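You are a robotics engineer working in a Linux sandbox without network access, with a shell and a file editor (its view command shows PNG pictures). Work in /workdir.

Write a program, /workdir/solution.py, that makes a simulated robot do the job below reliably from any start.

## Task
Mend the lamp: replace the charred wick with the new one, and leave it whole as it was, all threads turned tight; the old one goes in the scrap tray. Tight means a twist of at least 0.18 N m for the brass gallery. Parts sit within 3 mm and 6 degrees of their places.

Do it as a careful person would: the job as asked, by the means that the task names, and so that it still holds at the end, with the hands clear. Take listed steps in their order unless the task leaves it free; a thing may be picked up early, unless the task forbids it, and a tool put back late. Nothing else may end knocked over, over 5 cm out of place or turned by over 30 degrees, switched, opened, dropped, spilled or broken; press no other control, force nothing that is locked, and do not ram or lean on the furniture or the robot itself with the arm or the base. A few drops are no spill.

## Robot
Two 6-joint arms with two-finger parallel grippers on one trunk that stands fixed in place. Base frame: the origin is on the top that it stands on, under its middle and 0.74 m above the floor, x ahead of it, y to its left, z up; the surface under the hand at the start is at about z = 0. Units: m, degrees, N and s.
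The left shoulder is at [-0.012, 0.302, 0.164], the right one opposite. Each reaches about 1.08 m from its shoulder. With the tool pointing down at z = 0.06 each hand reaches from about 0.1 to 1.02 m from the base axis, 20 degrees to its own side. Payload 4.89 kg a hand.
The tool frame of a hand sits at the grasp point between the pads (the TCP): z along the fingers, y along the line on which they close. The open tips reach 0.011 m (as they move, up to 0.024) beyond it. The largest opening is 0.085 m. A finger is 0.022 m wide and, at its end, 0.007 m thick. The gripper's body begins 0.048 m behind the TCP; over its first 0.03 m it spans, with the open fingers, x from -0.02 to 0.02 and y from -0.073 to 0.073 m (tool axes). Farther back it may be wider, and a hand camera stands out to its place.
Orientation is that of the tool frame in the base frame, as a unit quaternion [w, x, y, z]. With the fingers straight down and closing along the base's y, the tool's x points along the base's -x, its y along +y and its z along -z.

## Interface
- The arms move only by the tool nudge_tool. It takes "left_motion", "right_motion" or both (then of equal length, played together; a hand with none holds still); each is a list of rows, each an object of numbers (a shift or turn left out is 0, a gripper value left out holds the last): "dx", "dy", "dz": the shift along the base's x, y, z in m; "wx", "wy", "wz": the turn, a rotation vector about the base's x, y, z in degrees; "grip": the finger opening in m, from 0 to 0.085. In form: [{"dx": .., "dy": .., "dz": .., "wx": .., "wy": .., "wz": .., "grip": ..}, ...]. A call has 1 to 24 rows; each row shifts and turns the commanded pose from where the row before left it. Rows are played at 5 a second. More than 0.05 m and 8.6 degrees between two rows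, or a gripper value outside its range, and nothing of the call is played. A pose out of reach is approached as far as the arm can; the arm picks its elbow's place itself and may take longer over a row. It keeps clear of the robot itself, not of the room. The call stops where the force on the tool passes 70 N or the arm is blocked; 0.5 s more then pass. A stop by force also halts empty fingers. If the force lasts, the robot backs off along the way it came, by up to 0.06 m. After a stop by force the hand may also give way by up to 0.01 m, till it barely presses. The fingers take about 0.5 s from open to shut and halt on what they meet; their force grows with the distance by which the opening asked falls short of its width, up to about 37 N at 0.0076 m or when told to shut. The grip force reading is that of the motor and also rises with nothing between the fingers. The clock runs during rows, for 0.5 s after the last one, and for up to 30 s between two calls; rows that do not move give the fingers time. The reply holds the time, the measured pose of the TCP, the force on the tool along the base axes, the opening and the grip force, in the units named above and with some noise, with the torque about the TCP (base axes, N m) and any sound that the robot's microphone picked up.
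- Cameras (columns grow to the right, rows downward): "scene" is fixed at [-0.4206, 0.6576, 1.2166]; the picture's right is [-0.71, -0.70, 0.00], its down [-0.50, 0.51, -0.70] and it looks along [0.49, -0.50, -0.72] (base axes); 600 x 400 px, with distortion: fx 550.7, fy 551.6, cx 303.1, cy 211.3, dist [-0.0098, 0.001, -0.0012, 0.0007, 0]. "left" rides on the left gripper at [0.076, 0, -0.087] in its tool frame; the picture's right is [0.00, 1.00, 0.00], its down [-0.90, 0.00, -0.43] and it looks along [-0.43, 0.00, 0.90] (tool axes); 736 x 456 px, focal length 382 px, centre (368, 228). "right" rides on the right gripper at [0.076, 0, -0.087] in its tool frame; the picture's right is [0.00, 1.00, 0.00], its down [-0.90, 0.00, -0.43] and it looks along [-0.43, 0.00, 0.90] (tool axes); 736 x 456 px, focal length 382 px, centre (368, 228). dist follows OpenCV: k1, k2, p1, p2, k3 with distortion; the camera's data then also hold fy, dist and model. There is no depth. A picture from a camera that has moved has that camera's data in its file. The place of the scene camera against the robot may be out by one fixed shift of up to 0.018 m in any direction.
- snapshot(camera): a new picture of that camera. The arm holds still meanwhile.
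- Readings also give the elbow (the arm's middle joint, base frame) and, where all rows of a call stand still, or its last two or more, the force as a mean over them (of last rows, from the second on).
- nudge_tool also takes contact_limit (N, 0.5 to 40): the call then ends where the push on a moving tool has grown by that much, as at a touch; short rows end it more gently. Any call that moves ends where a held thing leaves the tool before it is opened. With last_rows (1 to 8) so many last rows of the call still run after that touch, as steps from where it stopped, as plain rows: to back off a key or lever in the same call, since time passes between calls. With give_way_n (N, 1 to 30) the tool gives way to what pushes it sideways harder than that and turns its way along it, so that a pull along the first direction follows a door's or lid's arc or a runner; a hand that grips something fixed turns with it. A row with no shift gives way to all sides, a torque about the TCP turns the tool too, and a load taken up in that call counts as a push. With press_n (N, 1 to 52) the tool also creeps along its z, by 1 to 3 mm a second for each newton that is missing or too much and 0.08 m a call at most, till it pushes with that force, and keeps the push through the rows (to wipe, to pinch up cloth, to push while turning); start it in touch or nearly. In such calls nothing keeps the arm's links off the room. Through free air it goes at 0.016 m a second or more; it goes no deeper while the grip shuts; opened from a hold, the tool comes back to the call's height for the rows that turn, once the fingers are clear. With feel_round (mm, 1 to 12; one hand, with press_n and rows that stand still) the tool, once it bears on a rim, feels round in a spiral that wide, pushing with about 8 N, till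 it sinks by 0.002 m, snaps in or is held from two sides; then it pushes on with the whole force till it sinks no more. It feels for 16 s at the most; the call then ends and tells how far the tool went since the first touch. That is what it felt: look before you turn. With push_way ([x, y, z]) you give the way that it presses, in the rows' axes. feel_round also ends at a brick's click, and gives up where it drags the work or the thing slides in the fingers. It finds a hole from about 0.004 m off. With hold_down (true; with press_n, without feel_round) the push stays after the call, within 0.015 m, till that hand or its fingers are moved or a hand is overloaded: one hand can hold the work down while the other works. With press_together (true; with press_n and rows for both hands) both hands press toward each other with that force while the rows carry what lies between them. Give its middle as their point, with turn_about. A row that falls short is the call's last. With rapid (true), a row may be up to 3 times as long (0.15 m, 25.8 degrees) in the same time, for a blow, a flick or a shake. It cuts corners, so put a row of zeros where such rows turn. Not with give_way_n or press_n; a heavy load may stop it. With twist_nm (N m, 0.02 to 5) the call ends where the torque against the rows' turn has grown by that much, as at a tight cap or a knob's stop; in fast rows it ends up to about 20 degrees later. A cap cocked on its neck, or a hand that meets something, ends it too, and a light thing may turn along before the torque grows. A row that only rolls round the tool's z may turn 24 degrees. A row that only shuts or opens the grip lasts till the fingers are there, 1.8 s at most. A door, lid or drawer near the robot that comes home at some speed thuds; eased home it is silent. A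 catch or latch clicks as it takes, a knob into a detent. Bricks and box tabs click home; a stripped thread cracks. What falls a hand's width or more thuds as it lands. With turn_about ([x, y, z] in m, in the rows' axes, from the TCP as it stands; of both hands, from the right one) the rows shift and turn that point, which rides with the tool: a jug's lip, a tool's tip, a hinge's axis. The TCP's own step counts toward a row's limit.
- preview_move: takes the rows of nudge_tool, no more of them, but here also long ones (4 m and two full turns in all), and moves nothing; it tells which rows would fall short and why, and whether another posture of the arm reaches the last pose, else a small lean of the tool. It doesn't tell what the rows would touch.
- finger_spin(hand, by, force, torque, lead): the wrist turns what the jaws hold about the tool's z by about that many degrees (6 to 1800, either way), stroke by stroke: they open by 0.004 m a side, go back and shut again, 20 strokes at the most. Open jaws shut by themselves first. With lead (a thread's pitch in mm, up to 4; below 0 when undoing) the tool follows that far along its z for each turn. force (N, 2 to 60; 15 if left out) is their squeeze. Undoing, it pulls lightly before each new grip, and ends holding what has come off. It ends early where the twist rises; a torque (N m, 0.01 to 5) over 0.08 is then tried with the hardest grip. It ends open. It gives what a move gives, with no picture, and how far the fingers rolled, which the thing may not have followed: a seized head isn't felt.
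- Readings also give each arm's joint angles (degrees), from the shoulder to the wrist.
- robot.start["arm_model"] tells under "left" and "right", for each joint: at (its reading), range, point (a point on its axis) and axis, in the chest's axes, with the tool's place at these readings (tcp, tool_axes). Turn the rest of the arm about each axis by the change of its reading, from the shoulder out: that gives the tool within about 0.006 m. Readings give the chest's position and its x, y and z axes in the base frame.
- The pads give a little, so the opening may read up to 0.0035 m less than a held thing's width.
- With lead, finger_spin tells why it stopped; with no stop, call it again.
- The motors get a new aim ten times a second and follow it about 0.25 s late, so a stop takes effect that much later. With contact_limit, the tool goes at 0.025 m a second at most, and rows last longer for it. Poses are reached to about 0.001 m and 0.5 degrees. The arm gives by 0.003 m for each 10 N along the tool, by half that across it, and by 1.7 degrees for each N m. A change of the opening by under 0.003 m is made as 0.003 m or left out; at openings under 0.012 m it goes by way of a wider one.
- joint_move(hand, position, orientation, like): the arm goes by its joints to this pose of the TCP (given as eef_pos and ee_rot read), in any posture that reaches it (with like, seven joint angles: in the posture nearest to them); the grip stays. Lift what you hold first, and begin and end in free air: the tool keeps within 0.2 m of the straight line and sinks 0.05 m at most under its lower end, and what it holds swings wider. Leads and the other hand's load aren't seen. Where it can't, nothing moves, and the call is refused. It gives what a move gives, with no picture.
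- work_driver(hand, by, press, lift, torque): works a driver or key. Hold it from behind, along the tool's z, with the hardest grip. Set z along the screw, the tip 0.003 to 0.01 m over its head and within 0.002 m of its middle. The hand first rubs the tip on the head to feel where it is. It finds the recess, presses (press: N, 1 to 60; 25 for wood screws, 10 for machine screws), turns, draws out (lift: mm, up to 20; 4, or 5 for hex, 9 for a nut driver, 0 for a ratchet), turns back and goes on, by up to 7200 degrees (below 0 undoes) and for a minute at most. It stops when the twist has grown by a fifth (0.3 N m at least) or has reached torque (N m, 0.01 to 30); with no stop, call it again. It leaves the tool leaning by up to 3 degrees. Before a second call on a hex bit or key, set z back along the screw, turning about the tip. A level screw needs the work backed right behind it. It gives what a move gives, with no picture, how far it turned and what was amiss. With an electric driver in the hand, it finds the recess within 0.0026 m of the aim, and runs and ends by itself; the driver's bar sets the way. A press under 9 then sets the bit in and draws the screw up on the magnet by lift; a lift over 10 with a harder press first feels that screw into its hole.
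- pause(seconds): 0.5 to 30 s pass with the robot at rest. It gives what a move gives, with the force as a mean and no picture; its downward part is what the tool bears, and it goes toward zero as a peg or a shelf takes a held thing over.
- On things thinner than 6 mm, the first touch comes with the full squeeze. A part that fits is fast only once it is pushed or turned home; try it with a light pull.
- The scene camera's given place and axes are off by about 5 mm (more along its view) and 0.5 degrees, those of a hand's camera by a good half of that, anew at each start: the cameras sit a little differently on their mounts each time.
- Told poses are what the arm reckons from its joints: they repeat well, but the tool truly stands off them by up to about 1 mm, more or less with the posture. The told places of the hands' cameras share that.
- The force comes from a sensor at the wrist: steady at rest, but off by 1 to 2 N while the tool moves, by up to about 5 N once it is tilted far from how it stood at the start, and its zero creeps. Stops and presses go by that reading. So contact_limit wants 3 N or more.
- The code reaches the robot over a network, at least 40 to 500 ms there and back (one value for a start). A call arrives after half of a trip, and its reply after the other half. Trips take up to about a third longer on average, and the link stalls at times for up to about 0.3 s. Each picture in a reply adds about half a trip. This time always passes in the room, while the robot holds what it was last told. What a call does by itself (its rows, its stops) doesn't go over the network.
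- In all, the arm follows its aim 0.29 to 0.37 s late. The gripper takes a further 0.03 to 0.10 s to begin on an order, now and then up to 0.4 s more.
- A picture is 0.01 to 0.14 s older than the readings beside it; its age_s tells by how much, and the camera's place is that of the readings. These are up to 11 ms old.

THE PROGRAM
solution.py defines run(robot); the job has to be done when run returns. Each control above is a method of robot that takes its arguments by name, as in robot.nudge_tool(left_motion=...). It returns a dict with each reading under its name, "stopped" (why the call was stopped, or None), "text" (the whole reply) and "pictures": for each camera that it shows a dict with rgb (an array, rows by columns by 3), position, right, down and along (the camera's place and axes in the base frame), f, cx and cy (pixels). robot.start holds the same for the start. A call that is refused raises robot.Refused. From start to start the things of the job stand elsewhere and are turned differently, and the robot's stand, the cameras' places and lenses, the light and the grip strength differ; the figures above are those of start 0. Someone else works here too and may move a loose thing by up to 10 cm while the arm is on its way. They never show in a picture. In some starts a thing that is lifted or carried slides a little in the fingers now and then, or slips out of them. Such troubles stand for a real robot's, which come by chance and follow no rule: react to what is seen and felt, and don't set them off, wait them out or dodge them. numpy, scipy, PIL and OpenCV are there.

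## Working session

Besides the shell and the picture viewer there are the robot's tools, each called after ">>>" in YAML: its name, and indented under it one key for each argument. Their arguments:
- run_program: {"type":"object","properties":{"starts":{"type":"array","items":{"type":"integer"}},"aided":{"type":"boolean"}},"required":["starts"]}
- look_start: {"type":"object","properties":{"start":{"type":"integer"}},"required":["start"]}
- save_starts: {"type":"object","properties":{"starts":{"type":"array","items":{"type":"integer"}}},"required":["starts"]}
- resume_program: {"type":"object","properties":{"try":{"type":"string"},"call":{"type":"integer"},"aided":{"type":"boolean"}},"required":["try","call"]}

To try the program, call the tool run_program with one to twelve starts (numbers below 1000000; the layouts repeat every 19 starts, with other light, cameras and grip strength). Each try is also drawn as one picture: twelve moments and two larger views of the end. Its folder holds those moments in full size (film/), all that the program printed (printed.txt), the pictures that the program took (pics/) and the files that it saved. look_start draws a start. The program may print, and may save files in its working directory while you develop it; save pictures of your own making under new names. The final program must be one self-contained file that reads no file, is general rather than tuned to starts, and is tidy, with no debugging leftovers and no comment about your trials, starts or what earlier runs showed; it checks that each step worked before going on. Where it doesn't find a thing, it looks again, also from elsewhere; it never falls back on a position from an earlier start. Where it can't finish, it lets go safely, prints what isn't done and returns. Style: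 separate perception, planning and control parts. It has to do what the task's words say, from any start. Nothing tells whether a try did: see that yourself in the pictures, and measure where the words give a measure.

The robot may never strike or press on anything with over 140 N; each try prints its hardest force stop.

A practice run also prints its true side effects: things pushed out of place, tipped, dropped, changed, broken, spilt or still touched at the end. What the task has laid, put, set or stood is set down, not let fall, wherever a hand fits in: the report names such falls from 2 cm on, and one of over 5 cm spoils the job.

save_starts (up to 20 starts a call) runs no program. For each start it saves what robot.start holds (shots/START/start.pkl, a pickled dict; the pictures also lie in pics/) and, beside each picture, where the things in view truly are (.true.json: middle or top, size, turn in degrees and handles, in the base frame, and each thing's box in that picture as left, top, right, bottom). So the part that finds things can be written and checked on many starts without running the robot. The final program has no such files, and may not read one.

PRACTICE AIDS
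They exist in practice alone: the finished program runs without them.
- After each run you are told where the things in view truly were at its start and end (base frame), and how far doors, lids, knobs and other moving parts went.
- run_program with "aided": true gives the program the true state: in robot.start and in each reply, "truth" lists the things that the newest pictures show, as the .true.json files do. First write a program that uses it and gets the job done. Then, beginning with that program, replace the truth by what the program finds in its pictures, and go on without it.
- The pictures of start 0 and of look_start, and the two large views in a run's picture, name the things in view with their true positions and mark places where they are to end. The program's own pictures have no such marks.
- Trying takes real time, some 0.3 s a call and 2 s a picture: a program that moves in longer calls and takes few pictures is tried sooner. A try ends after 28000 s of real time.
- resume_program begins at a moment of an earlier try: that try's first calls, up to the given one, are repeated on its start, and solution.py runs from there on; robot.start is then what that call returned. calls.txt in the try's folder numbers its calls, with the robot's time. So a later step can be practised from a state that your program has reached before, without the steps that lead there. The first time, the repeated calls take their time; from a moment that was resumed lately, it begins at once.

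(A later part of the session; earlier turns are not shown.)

```bash
cd /workdir; cat src/a_head.py src/b_things.py
```

```text
"""Mend the oil lamp: take it apart, change the wick and build it up again.

The file has four parts: what the things look like, perception, planning and
control, followed by the job that ties them together. Lengths are in metres,
angles in degrees, and places in the robot's base frame.
"""
import copy
from dataclasses import dataclass
from functools import lru_cache
from itertools import product

import cv2
import numpy as np
from scipy.spatial.transform import Rotation

UP = np.array([0.0, 0.0, 1.0])


class Trouble(Exception):
    """A step did not work."""


class Blocked(Trouble):
    """There is no way for the hand to do what is wanted."""


def unit(v):
    return v / np.linalg.norm(v, axis=-1, keepdims=True)


def heading(degrees):
    """The level unit vector at this angle from the base's x axis."""
    a = np.radians(degrees)
    return np.array([np.cos(a), np.sin(a), 0.0])


def bearing(v):
    """The angle of a vector from the base's x axis, seen from above."""
    return float(np.degrees(np.arctan2(v[1], v[0])))


def wrap(degrees):
    return (degrees + 180.0) % 360.0 - 180.0


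def turn(vector):
    """The rotation matrix of a rotation vector in degrees."""
    return Rotation.from_rotvec(vector, degrees=True).as_matrix()


def level(p, z=0.0):
    """The point at height z straight above or below p."""
    return np.array([p[0], p[1], z], float)


def tipped(axis, start=UP):
    """The shortest rotation that takes the direction start to this axis."""
    hinge = np.cross(start, axis)
    sine = np.linalg.norm(hinge)
    if sine < 1e-9:
        return np.eye(3) if start @ axis > 0 else turn([180.0, 0.0, 0.0])
    return turn(hinge / sine * np.degrees(np.arctan2(sine, start @ axis)))


def tilt_of(axis):
    return float(np.degrees(np.arccos(np.clip(axis[2], -1.0, 1.0))))


@dataclass
class Pose:
    """Where a round thing is: the middle of its foot and the way its axis points."""
    foot: np.ndarray
    axis: np.ndarray

    def at(self, height):
        return self.foot + self.axis * height

    def flipped(self, length):
        """The pose of a thing of this length that lies in the same place, end for end."""
        return Pose(self.at(length), -self.axis)

    def moved(self, change):
        """Shifted by the first three values, and its axis tipped by the last two."""
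        return Pose(self.foot + change[:3], unit(self.axis + tipped(self.axis)[:, :2] @ change[3:5]))


def standing(foot):
    return Pose(np.array(foot, float), UP)


@dataclass
class Tool:
    """A pose of a hand: its grasp point, and its axes as columns."""
    position: np.ndarray
    rotation: np.ndarray

    def shifted(self, shift):
        return Tool(self.position + shift, self.rotation)

    def backed(self, distance):
        return self.shifted(-distance * self.rotation[:, 2])

    def following(self, old, new):
        """This pose carried along with a thing that has shifted and turned on the table."""
        spin = turn(UP * (bearing(new.axis) - bearing(old.axis)))
        return Tool(new.foot + spin @ (self.position - old.foot), spin @ self.rotation)

    def to_base(self, pose):
        return Pose(self.position + self.rotation @ pose.foot, self.rotation @ pose.axis)

    def to_tool(self, pose):
        return Pose((pose.foot - self.position) @ self.rotation, pose.axis @ self.rotation)


def facing(azimuth, lean=0.0):
    """Fingers down with the camera on the side of azimuth; the hand leans over to that side."""
    x = heading(azimuth)
    y = np.cross(-UP, x)
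    return turn(-lean * y) @ np.c_[x, y, -UP]


# ---------------------------------------------------------------------------
# The things
# ---------------------------------------------------------------------------

class Shape:
    """A solid of revolution that stands on z = 0.

    An outline runs anticlockwise round a cut through the solid, as corners
    (radius, height) in millimetres. A corner with a third value is a rim that
    shows as a line in pictures. Glass outlines hide nothing behind them.
    """
    CELL = 0.00025

    def __init__(self, *outlines, glass=()):
        self.outlines, self.glass = list(outlines), list(glass)
        loops = [np.array([c[:2] for c in o]) / 1000.0 for o in self.outlines + self.glass]
        self.corners = np.vstack(loops)
        self.sides = np.vstack([np.roll(o, -1, axis=0) - o for o in loops])
        self.sides_before = np.vstack([o - np.roll(o, 1, axis=0) for o in loops])
        self.rims = np.array([len(c) > 2 for o in self.outlines + self.glass for c in o])
        self.radius, self.height = self.corners.max(axis=0)
        self.outer = cv2.convexHull(self.corners.astype(np.float32))[:, 0]
        solid = np.zeros((int(self.height / self.CELL) + 4, int(self.radius / self.CELL) + 4), np.uint8)
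        for loop in loops[:len(self.outlines)]:
            cv2.fillPoly(solid, [np.round(loop / self.CELL).astype(np.int32)], 1)
        self.solid = cv2.erode(solid, np.ones((3, 3), np.uint8)).astype(bool)

    def carrying(self, other, height):
        """This shape with another one standing on its axis at the given height."""
        def raised(outlines):
            return [[(c[0], c[1] + 1000.0 * height) + c[2:] for c in o] for o in outlines]
        return Shape(*self.outlines, *raised(other.outlines), glass=self.glass + raised(other.glass))

    def edges(self, eye, spacing):
        """Points and directions of the rims and contours that show from the eye."""
        points, directions = [], []
        reach, facing = np.hypot(eye[0], eye[1]), np.arctan2(eye[1], eye[0])
        for (r, z), side, before, rim in zip(self.corners, self.sides, self.sides_before, self.rims):
            if r > 0:
                a = np.linspace(0, 2 * np.pi, int(np.clip(2 * np.pi * r / spacing, 24, 144)), endpoint=False)
                front = [s[1] * (reach * np.cos(a) - r) - s[0] * (eye[2] - z) > 0 for s in (side, before)]
                a = a[(front[0] | front[1]) if rim else (front[0] ^ front[1])] + facing
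                points.append(np.c_[r * np.cos(a), r * np.sin(a), np.full(len(a), z)])
                directions.append(np.c_[-np.sin(a), np.cos(a), np.zeros(len(a))])
            count = int(np.linalg.norm(side) / spacing)
            if count and side[1] > 1e-6:
                cosine = (r + side[0] / side[1] * (eye[2] - z)) / max(reach, 1e-6)
                along = (np.arange(count)[:, None] + 0.5) / count * side + (r, z)
                for a in facing + np.arccos(cosine) * np.array([-1, 1]) if abs(cosine) < 1 else ():
                    spin = np.array([[np.cos(a), np.sin(a), 0.0], UP])
                    points.append(along @ spin)
                    directions.append(np.tile(unit(side) @ spin, (count, 1)))
        points, directions = np.vstack(points), np.vstack(directions)
        shown = ~self.hides(points, eye)
        return points[shown], directions[shown]

    def hides(self, points, eye):
        """Whether the solid lies between each point and the eye."""
        steps = np.arange(0.001, np.hypot(2 * self.radius, self.height), 0.0012, dtype=np.float32)
        rays = unit(eye - points).astype(np.float32)
        way = points.astype(np.float32)[:, None] + rays[:, None] * steps[:, None]
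        rows = np.clip(way[..., 2] / self.CELL + 0.5, -1, self.solid.shape[0] - 1)
        columns = np.minimum(np.hypot(way[..., 0], way[..., 1]) / self.CELL + 0.5, self.solid.shape[1] - 1)
        return self.solid[np.floor(rows).astype(int), columns.astype(int)].any(axis=1)

    def rings(self, pose, corners=None):
        """For each corner of the outline a ring of points round the solid in this pose."""
        corners = self.corners if corners is None else corners
        points = np.stack([corners[:, :1] * heading(a) + corners[:, 1:] * UP for a in range(0, 360, 30)], axis=1)
        return pose.foot + points @ tipped(pose.axis).T

    def hull(self, pose, margin=0.0):
        """Points that span the solid in this pose, with a margin all round."""
        grown = self.outer + margin * np.sign(self.outer - (0.0, self.height / 2))
        return self.rings(pose, grown).reshape(-1, 3)

    def resting(self, place, tilt=0.0, yaw=0.0):
        """The pose on a level floor, with its middle over the place and its top tilted towards yaw."""
        sine, cosine = np.sin(np.radians(tilt)), np.cos(np.radians(tilt))
        aside = sine * heading(yaw)
        rise = (self.outer @ (abs(sine), -cosine)).max()
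        return Pose(place - aside * self.height / 2 + rise * UP, aside + cosine * UP)

    def distance(self, pose, points):
        """How far each point is from the solid's surface."""
        height = (points - pose.foot) @ pose.axis
        radius = np.linalg.norm(points - pose.foot - height[:, None] * pose.axis, axis=1)
        offset = np.c_[radius, height][:, None] - self.corners
        share = np.clip((offset * self.sides).sum(axis=2) / (self.sides ** 2).sum(axis=1), 0, 1)
        return np.linalg.norm(offset - share[..., None] * self.sides, axis=2).min(axis=1)


@dataclass(frozen=True, eq=False)
class Part:
    """A part of the lamp that comes off."""
    name: str
    shape: Shape
    seat: float     # height of its foot in the lamp
    hold: float     # height of the hand's grasp point over its foot
    width: float    # its width between the fingers
    weight: float   # in newtons
    colours: tuple  # least and greatest warmth, greenness and lightness, against the table's
    steady: float   # a tilt from which it safely rights itself
    fallen: tuple   # the tilts at which it rests when it has fallen over
    plain: float    # the least share of its edges that a picture must show
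    perches: tuple  # how it may lodge on the lamp: its middle's radius, its lowest height, its tilt outwards

    @property
    def lying(self):
        """The tilts at which it rests on its side."""
        return [tilt for tilt in self.fallen if tilt < 180]

    @property
    def foot_width(self):
        return 2 * self.shape.corners[self.shape.corners[:, 1] == 0, 0].max()

    def width_in(self, pose):
        """Its width where the fingers take it in this pose; upturned, that is at its foot."""
        return self.foot_width if tilt_of(pose.axis) > 150 else self.width


RIM = "rim"
FONT = Shape(
    [(0, 0), (59.5, 0), (59.5, 4), (20, 22), (20, 30), (46, 38), (58, 52), (58, 64), (49.3, 77.7), (34, 85),
     (22, 88, RIM), (21.9, 96.8, RIM), (14.3, 96.8, RIM), (14.3, 85), (8, 85), (8, 128.5), (6.5, 130),
     (4.6, 128.3, RIM), (4.6, 100), (0, 100)],
    [(65, 111.8, RIM), (77.7, 111.8), (77.7, 122.5, RIM), (74.9, 122.7, RIM), (73, 119), (73, 115),
     (64.8, 114.8, RIM)])
SLEEVE = Shape([(8.4, 0), (12, 0, RIM), (12, 7.2, RIM), (12, 36, RIM), (8.4, 36, RIM)])

ON_FONT = tuple((radius, height, tilt) for radius, height in ((0.005, 0.097), (0.039, 0.097), (0.043, 0.085))
                for tilt in range(-170, 171, 10))
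IN_GALLERY = tuple((0.001 * tilt, 0.11, tilt) for tilt in range(0, 25, 3))
ON_RING = tuple((0.0006 * tilt, 0.115 - 0.0007 * tilt, -tilt) for tilt in range(0, 22, 3))
ON_CHIMNEY = tuple((0.003, 0.172 - 0.001 * abs(tilt), tilt) for tilt in range(-42, 43, 6))

OLD_WICK = Part(
    "charred wick", SLEEVE, seat=0.085, hold=0.042, width=0.024, weight=0.1,
    colours=((0.25, -0.1, -4), (1.2, 0.2, 2)), steady=12, fallen=(90,), plain=0.4, perches=ON_FONT)
NEW_WICK = Part(
    "new wick", SLEEVE, seat=0.085, hold=0.042, width=0.024, weight=0.1,
    colours=((0.3, -0.05, -1), (0.9, 0.15, 2)), steady=12, fallen=(90, 180), plain=0.5, perches=ON_FONT)
GALLERY = Part(
    "gallery",
    Shape([(22.5, 0, RIM), (27, 0, RIM), (26.9, 38, RIM), (24.3, 38, RIM), (23, 35), (23, 25), (17, 25),
           (17, 37.3, RIM), (13, 42.8, RIM), (9.2, 42.8, RIM), (9.2, 38), (12.8, 36), (12.8, 12.5, RIM),
           (22.5, 12.5, RIM)]),
    seat=0.085, hold=0.037, width=0.054, weight=1.1,
    colours=((0.8, 0.05, -4), (4, 0.8, 2)), steady=12, fallen=(90, 180), plain=0.45, perches=ON_FONT)
THIMBLE = Part(
    "thimble",
    Shape([(0, 0), (4, 0, RIM), (4, 12), (12.9, 12.2, RIM), (13, 13.6, RIM), (8.9, 15), (8.8, 28.5),
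           (7.6, 30.2, RIM), (0, 30.2)]),
    seat=0.118, hold=0.0415, width=0.018, weight=0.2,
    colours=((0.25, -0.05, -1.5), (0.8, 0.15, 2)), steady=0, fallen=(54, 105, 180), plain=0.5, perches=ON_FONT)
CHIMNEY = Part(
    "chimney",
    Shape(glass=[[(19, 0), (21, 0), (22, 14), (27, 28), (28.4, 40), (24.7, 54), (19.3, 72),
                  (19.4, 135, RIM), (16.2, 135, RIM), (16.2, 72), (25, 40)]]),
    seat=0.110, hold=0.115, width=0.0385, weight=1.2,
    colours=((0.08, -0.02, -0.6), (0.45, 0.1, 0.8)), steady=0, fallen=(95.4,), plain=0.38, perches=IN_GALLERY)
SHADE = Part(
    "shade",
    Shape([(68, 0), (72, 0, RIM), (71.6, 12.3), (66.8, 28), (57.3, 44.2), (44, 58), (27.8, 72.5),
           (28, 88, RIM), (23.8, 88, RIM), (24.3, 73, RIM), (41, 56), (54, 42), (63, 27)]),
    seat=0.115, hold=0.093, width=0.056, weight=2.8,
    colours=((-1, 0.18, -3), (0.5, 2, 2)), steady=0, fallen=(), plain=0.53, perches=ON_RING + ON_CHIMNEY)

PITCH, THREAD_TURN = 0.002, 1080.0  # the gallery's thread
THREAD_RISE = PITCH * THREAD_TURN / 360
TRAY_SIZE, TRAY_HEIGHT, TRAY_FLOOR = (0.13, 0.10), 0.025, 0.004
LEAFLET_SIZE, LEAFLET_TOP = (0.42, 0.193), (0.056, 0.265)  # the top edge lies behind the middle


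@lru_cache(maxsize=None)
def lamp_with(*parts):
    """The shape of the font with these parts in their seats."""
    return lamp_with(*parts[:-1]).carrying(parts[-1].shape, parts[-1].seat) if parts else FONT
```

```bash
cd /workdir; cat src/c_percep.py
```

```text
# ---------------------------------------------------------------------------
# Perception
# ---------------------------------------------------------------------------

MOUNT_DOUBT = 0.012  # how far a hand's camera may be from its told place
STANDING_SLACK = (0.003, 0.003, 0.0005, 0, 0)
FREE_SLACK = (0.002, 0.002, 0.002, 0.04, 0.04)


class View:
    """A picture with its camera, and what is drawn from it: edges and colours."""

    def __init__(self, picture, mount=np.zeros(6), table_colour=None):
        self.rgb = picture["rgb"]
        self.told_axes = np.array([picture[k] for k in ("right", "down", "along")], float)
        self.told_eye = np.array(picture["position"], float)
        self.focal = float(picture["f"])
        self.centre = np.array([picture["cx"], picture["cy"]], float) - 0.5
        self.mount_at(mount)
        self.open = np.ones(self.rgb.shape[:2], np.uint8)
        self.open[[0, -1]] = self.open[:, [0, -1]] = 0
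        light = cv2.GaussianBlur(np.log(self.rgb.astype(np.float32) + 20.0), (0, 0), 0.7)
        self.slopes = [cv2.Scharr(light, cv2.CV_32F, *order, scale=1 / 32) for order in ((1, 0), (0, 1))]
        self.grain = self._grain()
        red, green, blue = cv2.split(np.log(cv2.GaussianBlur(self.rgb.astype(np.float32), (0, 0), 1.0) + 4.0))
        colours = np.dstack([red - blue, green - (red + blue) / 2, (red + green + blue) / 3])
        self.table_colour = self._table_colour(colours) if table_colour is None else table_colour
        self.colours = colours - self.table_colour
        self.bare = (self.colours[..., 0] < 0.17) & (np.abs(self.colours[..., 1]) < 0.06)

    def _grain(self):
        """For each pixel the doubled angle of the edge there, of length one if it is clear."""
        x, y = self.slopes
        parts = np.dstack([(x * x - y * y).sum(2), (2 * x * y).sum(2), (x * x + y * y).sum(2)])
        parts /= parts[..., 2:] + 6.0 * np.percentile(parts[::4, ::4, 2], 35) + 1e-6
        return cv2.GaussianBlur(parts[..., :2], (0, 0), 1.0)

    def _table_colour(self, colours):
        """The colour of the blue table top, which fills much of an overview."""
        pixels = colours[self.open > 0]
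        pixels = pixels[pixels[:, 1] < 0.15]
        return np.median(pixels[pixels[:, 0] < np.percentile(pixels[:, 0], 8) + 0.15], axis=0)

    def covered_by(self, points):
        """The pixels of the body that these points span."""
        return cv2.fillConvexPoly(np.zeros_like(self.open), cv2.convexHull(self.project(points).astype(np.int32)), 1)

    def behind(self, bodies):
        """This view without what the bodies hide; each is given by points that span it."""
        view = copy.copy(self)
        for points in bodies:
            view.open = view.open & ~self.covered_by(points)
        return view

    def into_tray(self, tray):
        """This view without the tray's walls, and with its empty floor made to look like bare table."""
        view, inner = self.behind([tray.box(TRAY_HEIGHT, 0.004)]), tray.box(TRAY_HEIGHT, -0.006)
        floor = self.open & self.covered_by(inner[::2] + TRAY_FLOOR * UP) & self.covered_by(inner[1::2])
        if floor.any():
            warmth = self.colours[..., 0]
            empty = (floor > 0) & (warmth < np.percentile(warmth[floor > 0], 30) + 0.08)
            view.open, view.bare, view.colours = view.open | floor, self.bare | empty, self.colours * ~empty[..., None]
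        return view

    def mount_at(self, mount):
        """Corrects the told camera by a shift and a turn, both in its own axes."""
        self.mount = mount
        self.eye = self.told_eye + mount[:3] @ self.told_axes
        self.axes = turn(mount[3:]) @ self.told_axes

    def project(self, points):
        local = (points - self.eye) @ self.axes.T
        return local[..., :2] / np.maximum(local[..., 2:], 1e-3) * self.focal + self.centre

    def index(self, pixels):
        """Rows and columns of the nearest pixels; those outside fall on the border."""
        rows, columns = self.open.shape
        return (np.clip(pixels[..., 1] + 0.5, 0, rows - 1).astype(int),
                np.clip(pixels[..., 0] + 0.5, 0, columns - 1).astype(int))

    def on_level(self, pixel, height):
        """Where the ray of a pixel meets a level plane."""
        ray = np.r_[(pixel - self.centre) / self.focal, 1.0] @ self.axes
        return self.eye + ray * (height - self.eye[2]) / min(ray[2], -1e-3)

    def outline(self, shape, pose, pixels_apart=2.5):
        """The shape's edges in this picture: points in its own frame, and pixel normals."""
        frame = tipped(pose.axis)
        spacing = pixels_apart * np.linalg.norm(self.eye - pose.at(shape.height / 2)) / self.focal
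        points, directions = shape.edges((self.eye - pose.foot) @ frame, spacing)
        world = pose.foot + points @ frame.T
        along = unit(self.project(world + 1e-4 * directions @ frame.T) - self.project(world) + 1e-9)
        return points, np.c_[-along[:, 1], along[:, 0]]

    def nearest_edges(self, pixels, normals, reach):
        """Per pixel the best edge along its normal: how far off it is, and how clear."""
        steps = np.arange(-reach - 0.25, reach + 0.3, 0.25)
        line = (pixels[:, None] + normals[:, None] * steps[:, None]).astype(np.float32)
        x, y = (cv2.remap(s, line[..., 0], line[..., 1], cv2.INTER_CUBIC) for s in self.slopes)
        nx, ny = normals[:, 0, None, None], normals[:, 1, None, None]
        across, along = np.linalg.norm(x * nx + y * ny, axis=2), np.linalg.norm(y * nx - x * ny, axis=2)
        peak = (across[:, 1:-1] >= across[:, :-2]) & (across[:, 1:-1] > across[:, 2:])
        merit = np.sqrt(across[:, 1:-1]) * peak * np.exp(-0.5 * (steps[1:-1] / reach) ** 2)
        each, best = np.arange(len(pixels)), merit.argmax(axis=1) + 1
        low, top, high = (across[each, best + k] for k in (-1, 0, 1))
        off = steps[best] + 0.125 * np.clip((high - low) / (2 * top - low - high + 1e-9), -1, 1)
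        clear = (top ** 2 - along[each, best] ** 2) / (top ** 2 + along[each, best] ** 2 + 0.012 ** 2)
        return off, np.maximum(clear, 0) * (merit.max(axis=1) > 0) * self.open[self.index(pixels)]


def adjust(shape, views, pose, slack, mount_slack=None, reaches=(3.0, 2.0, 1.5, 1.5)):
    """Fits the shape's pose to the edges in the pictures, and the camera's mount if asked.

    slack holds how far each of the five values of Pose.moved may be off. Returns
    the pose and the share of the shape's edges that the pictures bear out.
    """
    slack = np.r_[slack, [] if mount_slack is None else mount_slack]
    free = np.flatnonzero(slack)
    change = np.zeros(len(slack))
    mount = views[0].mount

    def pixels(values, outlines):
        moved = pose.moved(values)
        for view in views if mount_slack is not None else ():
            view.mount_at(mount + values[5:])
        frame = tipped(moved.axis)
        return [view.project(moved.foot + points @ frame.T) for view, (points, _) in zip(views, outlines)]

    for reach in reaches:
        outlines = [view.outline(shape, pose.moved(change)) for view in views]
        normals = np.vstack([n for _, n in outlines])
        here = pixels(change, outlines)
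        off, clear = np.hstack([view.nearest_edges(p, n, reach) for view, p, (_, n) in zip(views, here, outlines)])
        slopes = np.column_stack([
            ((np.vstack(pixels(change + 0.01 * slack[k] * np.eye(len(slack))[k], outlines))
              - np.vstack(here)) * normals).sum(axis=1) * 100 for k in free])
        step = np.zeros(len(free))
        for _ in range(6):
            weight = 0.3 * clear ** 2 / (1 + ((off - slopes @ step) / (0.35 * reach)) ** 2) ** 2
            step = np.linalg.solve(slopes.T @ (slopes * weight[:, None]) + np.eye(len(free)),
                                   slopes.T @ (weight * off) - change[free] / slack[free])
        change[free] += step * slack[free]
    shown = np.hstack([view.open[view.index(p)] for view, p in zip(views, pixels(change, outlines))])
    borne_out = (clear > 0.6) & (np.abs(off - slopes @ step) < 1.0)
    return pose.moved(change), borne_out.sum() / max(shown.sum(), 0.6 * len(shown), 1)


def edge_scores(view, shape, pose, shifts):
    """How well the shape's edges lie on the picture's, for each shift of the pose."""
    points, normals = view.outline(shape, pose.moved(np.r_[shifts.mean(axis=0), 0, 0]))
    keep = slice(None, None, 1 + len(points) // 160)
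    world = (pose.foot + points[keep] @ tipped(pose.axis).T).astype(np.float32)
    nx, ny = normals[keep].T
    where = view.index(view.project(world + shifts[:, None].astype(np.float32)))
    found, shown = view.grain[where], view.open[where]
    agreement = (found[..., 0] * (nx * nx - ny * ny) + found[..., 1] * (2 * nx * ny)) * shown
    return agreement.sum(axis=1) / np.maximum(shown.sum(axis=1), 0.6 * len(world) + 1)


def search(view, shape, pose, radius):
    """The level shifts of the pose, up to radius, that fit the picture best, as (score, pose)."""
    step = 2.0 * np.linalg.norm(view.eye - pose.at(shape.height)) / view.focal
    ticks = step * np.arange(-int(radius / step), int(radius / step) + 1)
    scores = np.zeros((len(ticks), len(ticks)), np.float32)
    blocks = np.array_split(np.arange(len(ticks)), 1 + len(ticks) // 40)
    for rows in blocks:
        for columns in blocks:
            x, y = np.meshgrid(ticks[rows], ticks[columns], indexing="ij")
            shifts = np.c_[x.ravel(), y.ravel(), np.zeros(x.size)]
            scores[np.ix_(rows, columns)] = edge_scores(view, shape, pose, shifts).reshape(x.shape)
    peaks = np.argwhere(scores == cv2.dilate(scores, np.ones((5, 5), np.uint8)))
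    peaks = peaks[np.argsort(-scores[tuple(peaks.T)])]
    return [(scores[i, j], pose.moved(np.array([ticks[i], ticks[j], 0, 0, 0]))) for i, j in peaks[:3]]


def candidates(view, shape, guesses, radius, slack, count=3):
    """The likeliest poses round the guesses, refined, as (pose, share of edges borne out); the best first."""
    peaks = sorted((peak for guess in guesses for peak in search(view, shape, guess, radius)), key=lambda p: -p[0])
    return sorted((adjust(shape, [view], pose, slack) for _, pose in peaks[:count]), key=lambda fit: -fit[1])


def upright(view, shape, place, radius, doubt):
    """The pose and share of a thing standing near the place, for a camera up to doubt nearer or farther than told."""
    guesses = [standing(level(place, height)) for height in np.arange(-doubt, doubt + 0.001, 0.004)]
    return candidates(view, shape, guesses, radius, (0.003, 0.003, 0.0005 + doubt / 5, 0, 0))[0]


def calibrate(views, shape, guess):
    """The hand camera's true mount, from pictures of one thing taken all round it."""
    seen = [upright(view, shape, guess.foot, 0.015, MOUNT_DOUBT)[0].foot for view in views]
    rows = np.vstack([np.c_[np.eye(3)[:, :2], -view.told_axes.T] for view in views])
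    solution = np.linalg.lstsq(rows, np.hstack(seen), rcond=None)[0]
    for view in views:
        view.mount_at(view.mount + np.r_[solution[2:], 0, 0, 0])
    pose, share = adjust(shape, views, standing(level(solution)), (0.002, 0.002, 0, 0, 0),
                         (0.003, 0.003, 0.003, 0.4, 0.4, 0.4), (4.0, 3.0, 2.0, 1.5, 1.5))
    return views[0].mount, pose, share


def in_fingers(view, tool, shape, held):
    """How a thing sits between the fingers, in the tool's frame, and the share of edges borne out.

    held is how it sat before. Its weight may have drawn it straight down; a knock may also have
    shifted it sideways between the flat pads, or swung it about the closing line.
    """
    def best_shift(pose, shifts):
        scores = edge_scores(view, shape, pose, shifts)
        return scores.max(), Pose(pose.foot + shifts[scores.argmax()], pose.axis)

    before = tool.to_base(held)
    drops = np.arange(-0.006, shape.height / 2, 0.0005)[:, None] * -UP
    drawn = adjust(shape, [view], best_shift(before, drops)[1], (0.0005, 0.0005, 0.002, 0.015, 0.015))
    shifts = np.vstack([drops[::2] + x * tool.rotation[:, 0] for x in np.arange(-0.008, 0.0081, 0.0005)])
    pads = tool.backed(-0.012).position
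    swings = [turn(angle * tool.rotation[:, 1]) for angle in range(-20, 21, 5)]
    guesses = [best_shift(Pose(pads + swing @ (before.foot - pads), swing @ before.axis), shifts) for swing in swings]
    knocked = adjust(shape, [view], max(guesses, key=lambda guess: guess[0])[1], FREE_SLACK)
    pose, share = knocked if knocked[1] > drawn[1] + 0.2 else drawn
    return tool.to_tool(pose), share


def in_lamp(view, part, lamp):
    """The pose of the lamp's topmost part, in its seat or askew on it; None if it is not there."""
    seat = standing(level(lamp.foot, part.seat))
    rises = np.arange(0, 0.0141, 0.0005)[:, None] * UP
    risen = standing(seat.foot + rises[edge_scores(view, part.shape, seat, rises).argmax()])
    fits = [adjust(part.shape, [view], pose, (0.0007, 0.0007, 0.001, 0.02, 0.02)) for pose in (seat, risen)]
    fits.append(candidates(view, part.shape, [standing(seat.foot + 0.004 * UP)], 0.012, FREE_SLACK)[0])
    pose, share = fits[np.argmax([fit[1] - handicap for fit, handicap in zip(fits, (0.0, 0.05, 0.15))])]
    too_warm = colour_of(view, part.shape, pose)[0] > part.colours[1][0] + 0.25  # the brass below shows instead
    return pose if share > part.plain and not too_warm else None


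def lodged(views, part, lamp):
    """The pose of a part that has fallen onto the lamp and lodged there; None if the views show none."""
    shape, shifts = part.shape, 0.002 * np.array(list(product(range(-2, 3), repeat=3)))
    guesses = [shape.resting(level(lamp.foot + radius * heading(azimuth), height), tilt, azimuth)
               for radius, height, tilt in part.perches for azimuth in range(0, 360, 8)]
    scores = np.array([sum(edge_scores(view, shape, guess, shifts) for view in views) for guess in guesses])
    fits = [adjust(shape, views, Pose(guesses[k].foot + shifts[scores[k].argmax()], guesses[k].axis), FREE_SLACK)
            for k in np.argsort(-scores.max(axis=1))[:8]]
    pose, share = max(fits, key=lambda fit: fit[1])
    return pose if share > part.plain and any(has_hue(view, part, pose) for view in views) else None


def has_hue(view, part, pose):
    low, high = np.array(part.colours)[:, :2]
    hue = colour_of(view, part.shape, pose)[:2]
    return (hue > low).all() and (hue < high).all()


def colour_of(view, shape, pose):
    """The middling colour of what the shape covers in the picture."""
    points, _ = view.outline(shape, pose)
    inside = view.project(pose.foot + points @ tipped(pose.axis).T)
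    where = view.index(inside + 0.15 * (inside.mean(axis=0) - inside))
    return np.median(view.colours[where], axis=0)


def sightings(view, part):
    """Rough places on the table of patches that have the part's colour and about its size."""
    low, high = part.colours
    patches = ((view.colours > low) & (view.colours < high)).all(axis=2) & (view.open > 0)
    patches = cv2.morphologyEx(patches.astype(np.uint8), cv2.MORPH_CLOSE, np.ones((3, 3), np.uint8))
    _, _, boxes, middles = cv2.connectedComponentsWithStats(patches)
    size = np.hypot(2 * part.shape.radius, part.shape.height)
    places = []
    for box, middle in zip(boxes[1:], middles[1:]):
        place = view.on_level(middle, part.shape.height / 2)
        scale = (place - view.eye) @ view.axes[2] / view.focal
        if box[4] * scale ** 2 > 0.06 * size ** 2 and 0.35 * size < box[2:4].max() * scale < 1.7 * size:
            places.append(level(place))
    return places


def stands_out(view, shape, pose, radius):
    """The pose, shifted by up to radius, that best fills a patch on bare table, as (score up to 1, pose)."""
    middle = pose.at(shape.height / 2)
    pixel, scale = view.project(middle), view.focal / max((middle - view.eye) @ view.axes[2], 0.1)
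    rings = np.clip(view.project(shape.rings(pose)) - pixel, -400, 400)
    border, reach = int(0.004 * scale) + 1, int(radius * scale)
    half = int(np.abs(rings).max()) + border + 1
    inside = np.zeros((2 * half + 1, 2 * half + 1), np.float32)
    for pair in zip(rings, rings[1:]):
        cv2.fillConvexPoly(inside, cv2.convexHull(np.round(np.vstack(pair) + half).astype(np.int32)), 1)
    around = cv2.dilate(inside, None, iterations=border) - inside
    covered = view.open * (np.float32(0.5) - view.bare)
    window = cv2.getRectSubPix(covered, (2 * (half + reach) + 1,) * 2, tuple(pixel))
    scores = cv2.matchTemplate(window, inside / inside.sum() - around / around.sum(), cv2.TM_CCORR)
    _, best, _, where = cv2.minMaxLoc(scores)
    return best, Pose(pose.foot + view.on_level(pixel + where - reach, middle[2]) - middle, pose.axis)


def recognise(view, part, guesses, radius):
    """The part resting as in one of the guesses and within radius of it, as (pose, share); or None."""
    lying = abs(guesses[0].axis[2]) < 0.999
    for pose, share in candidates(view, part.shape, guesses, radius, FREE_SLACK if lying else STANDING_SLACK):
        clear = share > part.plain + 0.04 and has_hue(view, part, pose)
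        if clear or (tilt_of(pose.axis) > 30 and share > 0.3 and stands_out(view, part.shape, pose, 0.0)[0] > 0.6):
            return (band_at_foot(view, pose) if part is NEW_WICK else pose), share
    return None


def band_at_foot(view, pose):
    """The pose of a new wick, turned round if its brass band shows at the other end."""
    towards = view.eye - pose.at(SLEEVE.height / 2)
    outwards = unit(towards - (towards @ pose.axis) * pose.axis)
    ends = [pose.at(height) + (SLEEVE.radius - 0.002) * outwards for height in (0.0025, SLEEVE.height - 0.0025)]
    foot, top = view.colours[view.index(view.project(np.array(ends)))][:, 0]
    if abs(pose.axis[2]) > 0.9:  # the lower end only mirrors the table
        foot, top = (NEW_WICK.colours[1][0], top) if pose.axis[2] > 0 else (foot, NEW_WICK.colours[1][0])
    return pose.flipped(SLEEVE.height) if top > foot else pose


def floor_under(point, tray):
    return level(point, TRAY_FLOOR if tray.contains(point) else 0.0)


def loose_fits(view, part, near, tray):
    """Every (merit, pose) in which the view shows the part; the merit counts its edges and its patch.

    The part is looked for standing and fallen wherever its colour shows, and standing widely round near.
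    """
    shape, inside = part.shape, view.into_tray(tray)
    fits = [] if near is None else [recognise(inside, part, [standing(level(near))], 0.15)]
    for place in sightings(inside, part):
        floor = floor_under(place, tray)
        fits.append(recognise(view if floor[2] else inside, part, [standing(floor)], 0.03))
        for tilt in part.fallen:
            poses = [shape.resting(floor, tilt, yaw) for yaw in range(0, 360 if tilt < 180 else 1, 4)]
            ranked = sorted((stands_out(inside, shape, pose, 0.02) for pose in poses), key=lambda fit: -fit[0])
            if ranked[0][0] > 0.5:
                fits.append(recognise(inside, part, [pose for _, pose in ranked[:6]], 0.005))
    return [(share + max(stands_out(inside, shape, pose, 0.0)[0], 0.6), pose) for pose, share in filter(None, fits)]


@dataclass
class Rectangle:
    """A footprint on the table; its length lies along yaw."""
    middle: np.ndarray
    yaw: float
    size: tuple

    def local(self, points):
        return (points - self.middle) @ turn(self.yaw * UP)

    def contains(self, point, margin=0.0):
        return (np.abs(self.local(point)[:2]) < np.divide(self.size, 2) + margin).all()

    def point(self, along, across):
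        return self.middle + along * heading(self.yaw) + across * heading(self.yaw + 90)

    def box(self, height, margin):
        """The corners of a box of this height on the footprint, with a margin all round."""
        along, across = np.divide(self.size, 2) + margin
        corners = product((-along, along), (-across, across), (0.0, height))
        return np.array([self.point(a, b) + z * UP for a, b, z in corners])


class TableMap:
    """A level plane seen from above: 1 where bare table showed through it, -1 where not, 0 unseen."""
    CELL = 0.005

    def __init__(self, views, height=0.0):
        x, y = np.meshgrid(np.arange(-0.2, 0.85, self.CELL), np.arange(-0.9, 0.9, self.CELL), indexing="ij")
        self.points = np.dstack([x, y, np.zeros_like(x)])
        self.cells = np.zeros(x.shape, np.float32)
        for view in views:
            where = view.index(view.project(self.points + height * UP))
            shown = view.open[where] > 0
            self.cells[shown & (self.cells == 0)] = -1
            self.cells[shown & view.bare[where]] = 1
        self.far_edge = x[(self.cells > 0).sum(axis=1) > 40].max(initial=0.0)

    def still_bare(self, view, place, radius):
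        """Whether a new picture shows nothing on the table round the place; notes it if it does."""
        disc = np.linalg.norm(self.points - place, axis=2) < radius
        covered = cv2.erode(view.open, np.ones((15, 15), np.uint8)) & ~view.bare
        bare = covered[view.index(view.project(self.points[disc]))].sum() * self.CELL ** 2 < 0.0001
        if not bare:
            self.cells[disc] = -1
        return bare

    def find_rectangle(self, size, yaws, allowed, open_side=False):
        """The covered rectangle with bare table round it, and how clear it is (2 at best).

        With open_side, the long side to the left of yaw need not border on bare table.
        """
        half = int(np.hypot(*size) / 2 / self.CELL) + 4
        ticks = self.CELL * np.arange(-half, half + 1)
        grid = np.dstack(np.meshgrid(ticks, ticks, [0.0], indexing="ij"))[:, :, :3]
        best = (None, -np.inf)
        for yaw in yaws:
            local = grid @ turn(yaw * UP)
            beyond = (np.abs(local[..., :2]) - np.divide(size, 2)).max(axis=2)
            counted = local[..., 1] < (0.0 if open_side else np.inf)
            inside, outside = (beyond < 0) & (beyond > -0.03) & counted, (beyond > 0) & (beyond < 0.02) & counted
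            scores = cv2.filter2D(self.cells, -1, outside / outside.sum() - inside / inside.sum())
            cell = np.unravel_index(np.where(allowed, scores, -np.inf).argmax(), scores.shape)
            if scores[cell] > best[1]:
                best = (Rectangle(self.points[cell], yaw, size), scores[cell])
        return best
```

```bash
cd /workdir; cat src/d_plan.py
```

```text
# ---------------------------------------------------------------------------
# Planning
# ---------------------------------------------------------------------------

def chain(start, end, radius, count):
    """Spheres, as rows of x, y, z and radius, along a line."""
    return np.c_[np.linspace(start, end, count), np.full(count, radius)]


def sphere_gaps(points, spheres):
    """For each point its distance from the nearest of the spheres."""
    return (np.linalg.norm(points[:, None] - spheres[:, :3], axis=2) - spheres[:, 3]).min(axis=1, initial=np.inf)


def finger_tip(opening):
    """How far the finger tips reach beyond the grasp point."""
    return np.interp(opening, [0.024, 0.054, 0.07, 0.085], [0.0245, 0.0206, 0.017, 0.011])


def hand_spheres(tool, opening):
    """Spheres that cover the fingers, the gripper's body and the camera."""
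    tip, gap = finger_tip(opening), opening / 2
    half = [(x, gap + 0.005, tip - back, 0.006) for x in (-0.006, 0.006) for back in (0.006, 0.016, 0.028)]
    half += [(0, gap + 0.014, tip - 0.045, 0.017), (0, 0.026 + 0.6 * gap, -0.045, 0.021),
             (0, 0.045, -0.068, 0.021), (0.08, 0.02, -0.102, 0.026)]
    body = [(0, 0, -0.068, 0.021), (0, 0, -0.112, 0.04), (0, 0, -0.15, 0.045), (0, 0, -0.195, 0.045),
            (0.045, 0, -0.125, 0.025)]
    spheres = np.vstack([half, np.array(half) * [1, -1, 1, 1], body])
    return np.c_[tool.position + spheres[:, :3] @ tool.rotation.T, spheres[:, 3]]


def finger_screens(tool, opening):
    """For each finger the corners of a body that covers it in the hand camera's picture."""
    tip, gap = finger_tip(opening) + 0.002, opening / 2
    pad = [(x, y, z) for x in (-0.012, 0.012) for y in (gap - 0.001, gap + 0.009) for z in (tip, tip - 0.04)]
    link = [(x, y, z) for x in (-0.02, 0.02) for y, z in
            ((gap + 0.003, tip - 0.035), (gap + 0.026, tip - 0.035), (0.075, -0.055), (gap + 0.003, -0.055))]
    return [tool.position + np.array(corners) * [1, side, 1] @ tool.rotation.T
            for corners in (pad, link) for side in (-1, 1)]


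def pad_screens(tool, opening):
    """Only the near halves of the pads, which is all that hides a thing between them."""
    tip, gap = finger_tip(opening) + 0.001, opening / 2
    pad = [(x, y, z) for x in (0.004, 0.012) for y in (gap - 0.0003, gap + 0.012) for z in (tip, tip - 0.038)]
    return [tool.position + np.array(pad) * [1, side, 1] @ tool.rotation.T for side in (-1, 1)]


class Linkage:
    """The geometry of one arm with its elbow up."""
    UPPER, FORE, ASIDE, KNUCKLE, WRIST = 0.425, 0.392, 0.134, 0.1, 0.242

    def __init__(self, start, side):
        self.shoulder = np.add(start["chest position"], start["arm_model"][side]["point"][0])
        self.hand = 1.0 if side == "right" else -1.0

    def plane(self, tool):
        """The azimuth of the plane in which the arm bends."""
        wrist = level(tool.backed(self.WRIST).position - self.shoulder)
        return bearing(wrist) - self.hand * np.degrees(np.arcsin(min(1.0, self.ASIDE / np.linalg.norm(wrist))))

    def roll(self, tool):
        """The last joint's angle: nought with the camera on the shoulder's side."""
        upright = tipped(-tool.rotation[:, 2]).T @ tool.rotation
        return wrap(bearing(upright[:, 0]) - self.plane(tool) - 180.0)

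    def posed(self, position, roll, back=UP):
        """The hand at this place and roll, with its back end pointing the given way."""
        plane = self.plane(Tool(position, tipped(back) @ facing(0.0)))
        return Tool(position, tipped(back) @ facing(plane + 180.0 + roll))

    def spheres(self, tool, opening):
        """Spheres that cover the arm from the shoulder to the finger tips."""
        ahead = heading(self.plane(tool))
        aside = self.hand * np.cross(UP, ahead)
        wrist = tool.backed(self.WRIST).position
        knuckle = wrist - self.KNUCKLE * unit(self.hand * np.cross(tool.rotation[:, 2], aside))
        reach = knuckle - self.ASIDE * aside - self.shoulder
        span = np.linalg.norm(reach)
        cosine = (self.UPPER ** 2 + span ** 2 - self.FORE ** 2) / (2 * self.UPPER * span)
        rise = np.arctan2(reach[2], reach @ ahead) + np.arccos(np.clip(cosine, -1.0, 1.0))
        elbow = self.shoulder + self.UPPER * (np.cos(rise) * ahead + np.sin(rise) * UP)
        return np.vstack([chain(self.shoulder + 0.138 * aside, elbow + 0.138 * aside, 0.065, 8),
                          chain(elbow, self.shoulder + reach, 0.05, 9),
                          chain(self.shoulder + reach, knuckle, 0.05, 4), chain(knuckle, wrist, 0.055, 3),
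                          hand_spheres(tool, opening)])

    def sweep(self, start, goal, step):
        """Poses from start to goal on an arc round the shoulder, one for each row."""
        def values(tool):
            offset = tool.position - self.shoulder
            return np.r_[bearing(offset), np.hypot(*offset[:2]), offset[2], self.roll(tool), -tool.rotation[:, 2]]
        first, last = values(start), values(goal)
        count = max(1, int(np.linalg.norm(goal.position - start.position) / step))
        while True:
            tools = [self.posed(self.shoulder + v[1] * heading(v[0]) + v[2] * UP, v[3], unit(v[4:]))
                     for v in np.linspace(first, last, count + 1)]
            rows = np.array([difference(a, b) for a, b in zip(tools, tools[1:])])
            excess = max(np.linalg.norm(rows[:, :3], axis=1).max() / step,
                         np.linalg.norm(rows[:, 3:], axis=1).max() / 8.0)
            if excess <= 1.0:
                return tools[1:]
            count = int(count * excess) + 1


def difference(start, goal):
    """The shift and the turn that take one pose of the hand to another."""
    return np.r_[goal.position - start.position,
                 Rotation.from_matrix(goal.rotation @ start.rotation.T).as_rotvec(degrees=True)]


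def straight(start, goal, step):
    """Poses from start to goal on a straight line, one for each row."""
    way = difference(start, goal)
    count = int(max(np.linalg.norm(way[:3]) / step, np.linalg.norm(way[3:]) / 8.0)) + 1
    return [Tool(start.position + way[:3] * k / count, turn(way[3:] * k / count) @ start.rotation)
            for k in range(1, count + 1)]


def arriving(tool):
    """The end of a way that leads to a pose in free air."""
    return [tool]


def entering(tool):
    """The end of a way that comes in along the fingers."""
    return [tool.backed(back) for back in (0.15, 0.11, 0.07, 0.03, 0.0)]


def lowering(tool):
    """The end of a way that comes down from above."""
    return [tool.shifted(height * UP) for height in (0.1, 0.06, 0.03, 0.0)]


def pushing(tool):
    """The end of a way that comes in along the fingers and then goes sideways."""
    return entering(tool) + [tool.shifted(way * tool.rotation[:, 1]) for way in (0.02, 0.04, 0.06)]


def likeness(one, other):
    """1 for equal poses of the hand, falling towards 0 as they differ."""
    way = difference(one, other)
    return float(np.exp(-np.sum((way / ([0.03] * 3 + [15.0, 15.0, 60.0])) ** 2)))


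@dataclass
class Load:
    """A part in the fingers, with its pose in the tool's frame."""
    part: Part
    pose: Pose
    width: float

    @property
    def lean(self):
        """The angle between the part's axis and the fingers."""
        return tilt_of(-self.pose.axis)

    def setting(self, pose, near):
        """The pose of the hand that puts the part into this pose, turned least from the rotation near."""
        rotation = tipped(pose.axis, near @ self.pose.axis) @ near
        return Tool(pose.foot - rotation @ self.pose.foot, rotation)


def grasp_of(part, pose, azimuth, lean=0.0, sunk=0.008):
    """The pose of the hand that takes the part.

    A leaning hand reaches across the part's axis by sunk, and no corner of its pads comes nearer to the foot.
    """
    rotation = tipped(pose.axis) @ facing(azimuth, lean)
    fingers, tip = rotation[:, 2], finger_tip(part.width)
    along = fingers @ pose.axis
    across = fingers - along * pose.axis
    tips = pose.at(part.hold - tip + 0.012 * np.linalg.norm(across) + 0.02 * max(along, 0.0)) + sunk * across
    return Tool(tips - tip * fingers, rotation)


def crosswise_grasps(part, pose, floor):
    """The ways of taking a lying part near its top, as (cost, tool); the cheap ones let the hand stand it upright."""
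    tilt, yaw = tilt_of(pose.axis), bearing(pose.axis)
    options = [(max(lean, tilt - lean) / 20 + 3 * (lean > 70) - 200 * sunk,
                grasp_of(part, pose, yaw + 90 + 90 * side, side * lean, sunk))
               for side in (1, -1) for lean in range(25, 126, 10) for sunk in (0.008, 0.006, 0.004, 0.002)]
    return [(cost, tool) for cost, tool in options if tilt_of(-tool.rotation[:, 2]) < 62
            and tool.backed(-finger_tip(part.width)).position[2] - 0.011 * abs(tool.rotation[2, 0]) > floor + 0.002]


def grasps(part, pose, floor):
    """The ways of taking a loose part that stands, is upturned or lies, as (cost, tool)."""
    flipped = pose.flipped(part.shape.height)
    if tilt_of(pose.axis) < 30:
        return [(abs(lean) / 12, grasp_of(part, pose, azimuth, lean))
                for azimuth in range(0, 360, 15) for lean in (0, 12, -12, 24, -24, 36)]
    if tilt_of(flipped.axis) < 30:
        foot_up, lean = Pose(flipped.at(0.004), flipped.axis), 125 - max(part.lying)
        return [(0.0, grasp_of(part, foot_up, azimuth, side * lean, 0.004))
                for azimuth in range(0, 360, 15) for side in (1, -1)]
    by_foot = crosswise_grasps(part, flipped, floor) if abs(part.foot_width - part.width) < 0.002 else []
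    return crosswise_grasps(part, pose, floor) + [(cost + 8.0, tool) for cost, tool in by_foot]


class World:
    """What is known to stand where, and the room that this leaves for the working arm."""
    MAST = np.vstack([chain((0.01, 0, 0.1), (-0.15, 0, 0.72), 0.025, 16),
                      chain((-0.06, 0, 0.085), (0.055, 0, 0.085), 0.035, 5), [[0, 0, 0.02, 0.055]]])

    def __init__(self, linkage):
        self.linkage = linkage
        self.lamp = self.tray = self.leaflet = self.table = None
        self.fitted = [OLD_WICK, GALLERY, THIMBLE, CHIMNEY, SHADE]
        self.loose = {}
        self.other_arm = np.zeros((0, 4))

    @property
    def lamp_shape(self):
        return lamp_with(*self.fitted)

    def forget(self, part):
        self.loose.pop(part, None)
        self.fitted = [other for other in self.fitted if other is not part]

    def is_seated(self, part, pose):
        return np.linalg.norm(pose.foot - level(self.lamp.foot, part.seat)) < 0.0027 and tilt_of(pose.axis) < 5

    def is_lodged(self, part):
        """Whether this loose part rests on the lamp rather than on the table."""
        return part.shape.hull(self.loose[part])[:, 2].min() > 0.05

    def is_behind_lamp(self, part, eye):
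        """Whether the lamp hides much of this loose part from the eye."""
        points = part.shape.hull(self.loose[part])
        return self.lamp_shape.hides(points - self.lamp.foot, eye - self.lamp.foot).mean() > 0.3

    def neighbours(self, part):
        """The parked parts that stand close to this loose one, the nearest first."""
        middle = self.loose[part].at(part.shape.height / 2)[None]
        gaps = {other: other.shape.distance(pose, middle)[0] for other, pose in self.loose.items()}
        return [other for other in sorted(gaps, key=gaps.get) if other not in (part, OLD_WICK) and gaps[other] < 0.12]

    def bodies(self, apart_from):
        """For each tall thing but this part, points that span it."""
        bodies = [part.shape.hull(pose, 0.002) for part, pose in self.loose.items() if part is not apart_from]
        if self.leaflet is not None:
            cut = [(-LEAFLET_SIZE[1] / 2, 0.0), (LEAFLET_SIZE[1] / 2, 0.0), LEAFLET_TOP]
            bodies.append(np.array([self.leaflet.point(end * LEAFLET_SIZE[0], across) + height * UP
                                    for end in (-0.5, 0.5) for across, height in cut]))
        return bodies + [self.lamp_shape.hull(self.lamp, 0.002)]

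    def gaps(self, spheres, apart_from=()):
        """For each sphere its distance from the nearest thing."""
        points = spheres[:, :3]
        gaps = [sphere_gaps(points, self.MAST), sphere_gaps(points, self.other_arm)]
        gaps += [part.shape.distance(pose, points) for part, pose in self.loose.items() if part not in apart_from]
        if self.lamp is not None and FONT not in apart_from:
            gaps.append(self.lamp_shape.distance(self.lamp, points))
        if self.table is not None:
            gaps.append(self.table.far_edge - points[:, 0])
        if self.tray is not None:
            beyond = (np.abs(self.tray.local(points)[:, :2]) - np.divide(TRAY_SIZE, 2)).max(axis=1)
            gaps.append(np.hypot(beyond, np.maximum(points[:, 2] - TRAY_HEIGHT, 0)))
        if self.leaflet is not None:
            along, across, height = self.leaflet.local(points).T
            run, rise = unit(np.array([LEAFLET_TOP[0] + LEAFLET_SIZE[1] / 2, LEAFLET_TOP[1]]))
            face = run * height - rise * (across + LEAFLET_SIZE[1] / 2)
            cut = np.max([face, across - LEAFLET_SIZE[1] / 2, height - LEAFLET_TOP[1]], axis=0)
            gaps.append(np.hypot(np.maximum(cut, 0), np.maximum(np.abs(along) - LEAFLET_SIZE[0] / 2, 0)) - 0.008)
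        return np.min(gaps, axis=0) - spheres[:, 3]

    def clearance(self, tools, opening, load=None, apart_from=()):
        """The least room round the working arm in these poses."""
        spheres = np.vstack([self.linkage.spheres(tool, opening) for tool in tools])
        if (spheres[:, 2] - spheres[:, 3]).min() < 0.001:
            return -1.0
        if load is not None:
            points = np.vstack([load.part.shape.hull(tool.to_base(load.pose)) for tool in tools])
            spheres = np.vstack([spheres, np.c_[points, np.zeros(len(points))]])
        return self.gaps(spheres, apart_from).min()

    def route(self, start, goal, opening, load, step):
        """Poses that lead up from start, over everything on the table and down to goal."""
        def depth(tool):
            spheres = hand_spheres(tool, opening)
            lowest = (spheres[:, 2] - spheres[:, 3]).min()
            if load is not None:
                lowest = min(lowest, load.part.shape.hull(tool.to_base(load.pose))[:, 2].min())
            return tool.position[2] - lowest

        over = max(CHIMNEY.shape.height, self.lamp_shape.height) + 0.03 + max(depth(start), depth(goal))
        best, most = None, -np.inf
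        for height in max(over, start.position[2], goal.position[2]) + np.arange(0, 0.19, 0.03):
            first, last = (Tool(level(tool.position, height), tool.rotation) for tool in (start, goal))
            arc = self.linkage.sweep(first, last, step)
            room = self.clearance(arc[::2], opening, load)
            if room > most + 0.002:
                best, most = straight(start, first, step) + [first] + arc + [last] + straight(last, goal, step), room
            if room > 0.015:
                break
        return best, most

    def roomy(self, options, approach, opening, load=None, apart_from=()):
        """Those of the (cost, tool) options that leave room for the approach; tight ones cost more."""
        kept = []
        for cost, tool in options:
            roll = abs(self.linkage.roll(tool))
            room = self.clearance(approach(tool), opening, load, apart_from) if roll < 150 else 0.0
            if room > 0.003:
                kept.append((cost + roll / 900 + max(0.0, 0.035 - room) / 0.012, tool))
        return kept

    def over_lamp(self, height, roll):
        return self.linkage.posed(level(self.lamp.foot, height), roll)

    def free_rolls(self, height, opening):
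        """The ends of the widest range through which the hand can roll over the lamp."""
        runs = [[]]
        for roll in range(-150, 151, 15):
            if self.clearance([self.over_lamp(height, roll)], opening, apart_from=(FONT,)) > 0.005:
                runs[-1].append(roll)
            else:
                runs.append([])
        widest = max(runs, key=len)
        if len(widest) < 7:
            raise Blocked("there is no room for the hand to turn over the lamp")
        return widest[0], widest[-1]

    def free_spots(self, part):
        """Places on bare table for setting the part down, the best first."""
        bare = cv2.distanceTransform((self.table.cells > 0).astype(np.uint8), cv2.DIST_L2, 5) * self.table.CELL
        spots = self.table.points[::3, ::3][bare[::3, ::3] > part.shape.radius + 0.03]
        from_shoulder = np.linalg.norm(level(self.linkage.shoulder) - spots, axis=1)
        spots = spots[(from_shoulder > 0.33) & (from_shoulder < 0.7) & (spots[:, 0] > 0.2)]
        room = np.min([self.gaps(np.c_[spots + height * UP, np.full(len(spots), radius)])
                       for height, radius in ((0.02, part.shape.radius), (0.11, 0.06), (0.2, 0.06))], axis=0)
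        cost = np.linalg.norm(spots - level(self.lamp.foot), axis=1) - 8 * np.minimum(room, 0.11)
        return spots[np.argsort(cost)][:120:20]

    def pushes(self, part):
        """Ways of pushing a fallen part with shut fingers, as (cost, tool); the cheap ones lead into the open."""
        pose, options = self.loose[part], []
        middle = pose.at(part.shape.height / 2)
        for azimuth, lean in product(range(0, 360, 15), range(-48, 49, 12)) if tilt_of(pose.axis) > 30 else ():
            rotation = facing(azimuth, lean)
            edge, way, fingers = rotation.T
            behind = ((middle - part.shape.hull(pose)) @ way).max() + 0.013
            tips = floor_under(middle, self.tray) - behind * way + (0.003 + 0.011 * abs(edge[2])) * UP
            goal = middle + 0.05 * way
            room = min(self.gaps(chain(goal, goal + 0.1 * UP, 0.0, 3), (part,)).min(), 0.1)
            options.append((abs(lean) / 30 - 100 * room, Tool(tips - finger_tip(0.0) * fingers, rotation)))
        return options

    def settings(self, load, place, step):
        """Ways of putting the load down here, as (cost, tool).

        Upright is best. A cramped arm leaves it a little tipped, so that it rights itself. A part
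        that is held crosswise or upturned may be laid down where it is easier to take. The last
        resort is to leave it as it hangs in the fingers.
        """
        part, options = load.part, []
        for near in map(facing, range(0, 360, step)):
            yaw = bearing(near @ load.pose.axis) if load.lean > 10 else bearing(place - self.linkage.shoulder)
            costs = {part.steady: 2.0, 0.0: 0.0}
            if load.lean > 45:
                costs[load.lean] = 20.0
                for tilt in part.lying:
                    again = grasp_of(part, part.shape.resting(place, tilt, yaw), yaw + 180, tilt - 35, 0.0)
                    for cost, _ in self.roomy([(3.0 + tilt / 18, again)], entering, part.width):
                        costs[tilt] = cost
                        if load.lean > 120:
                            costs[tilt + 20] = cost + 1.5
            options += [(cost, load.setting(part.shape.resting(place, tilt, yaw), near))
                        for tilt, cost in costs.items()]
        return options
```

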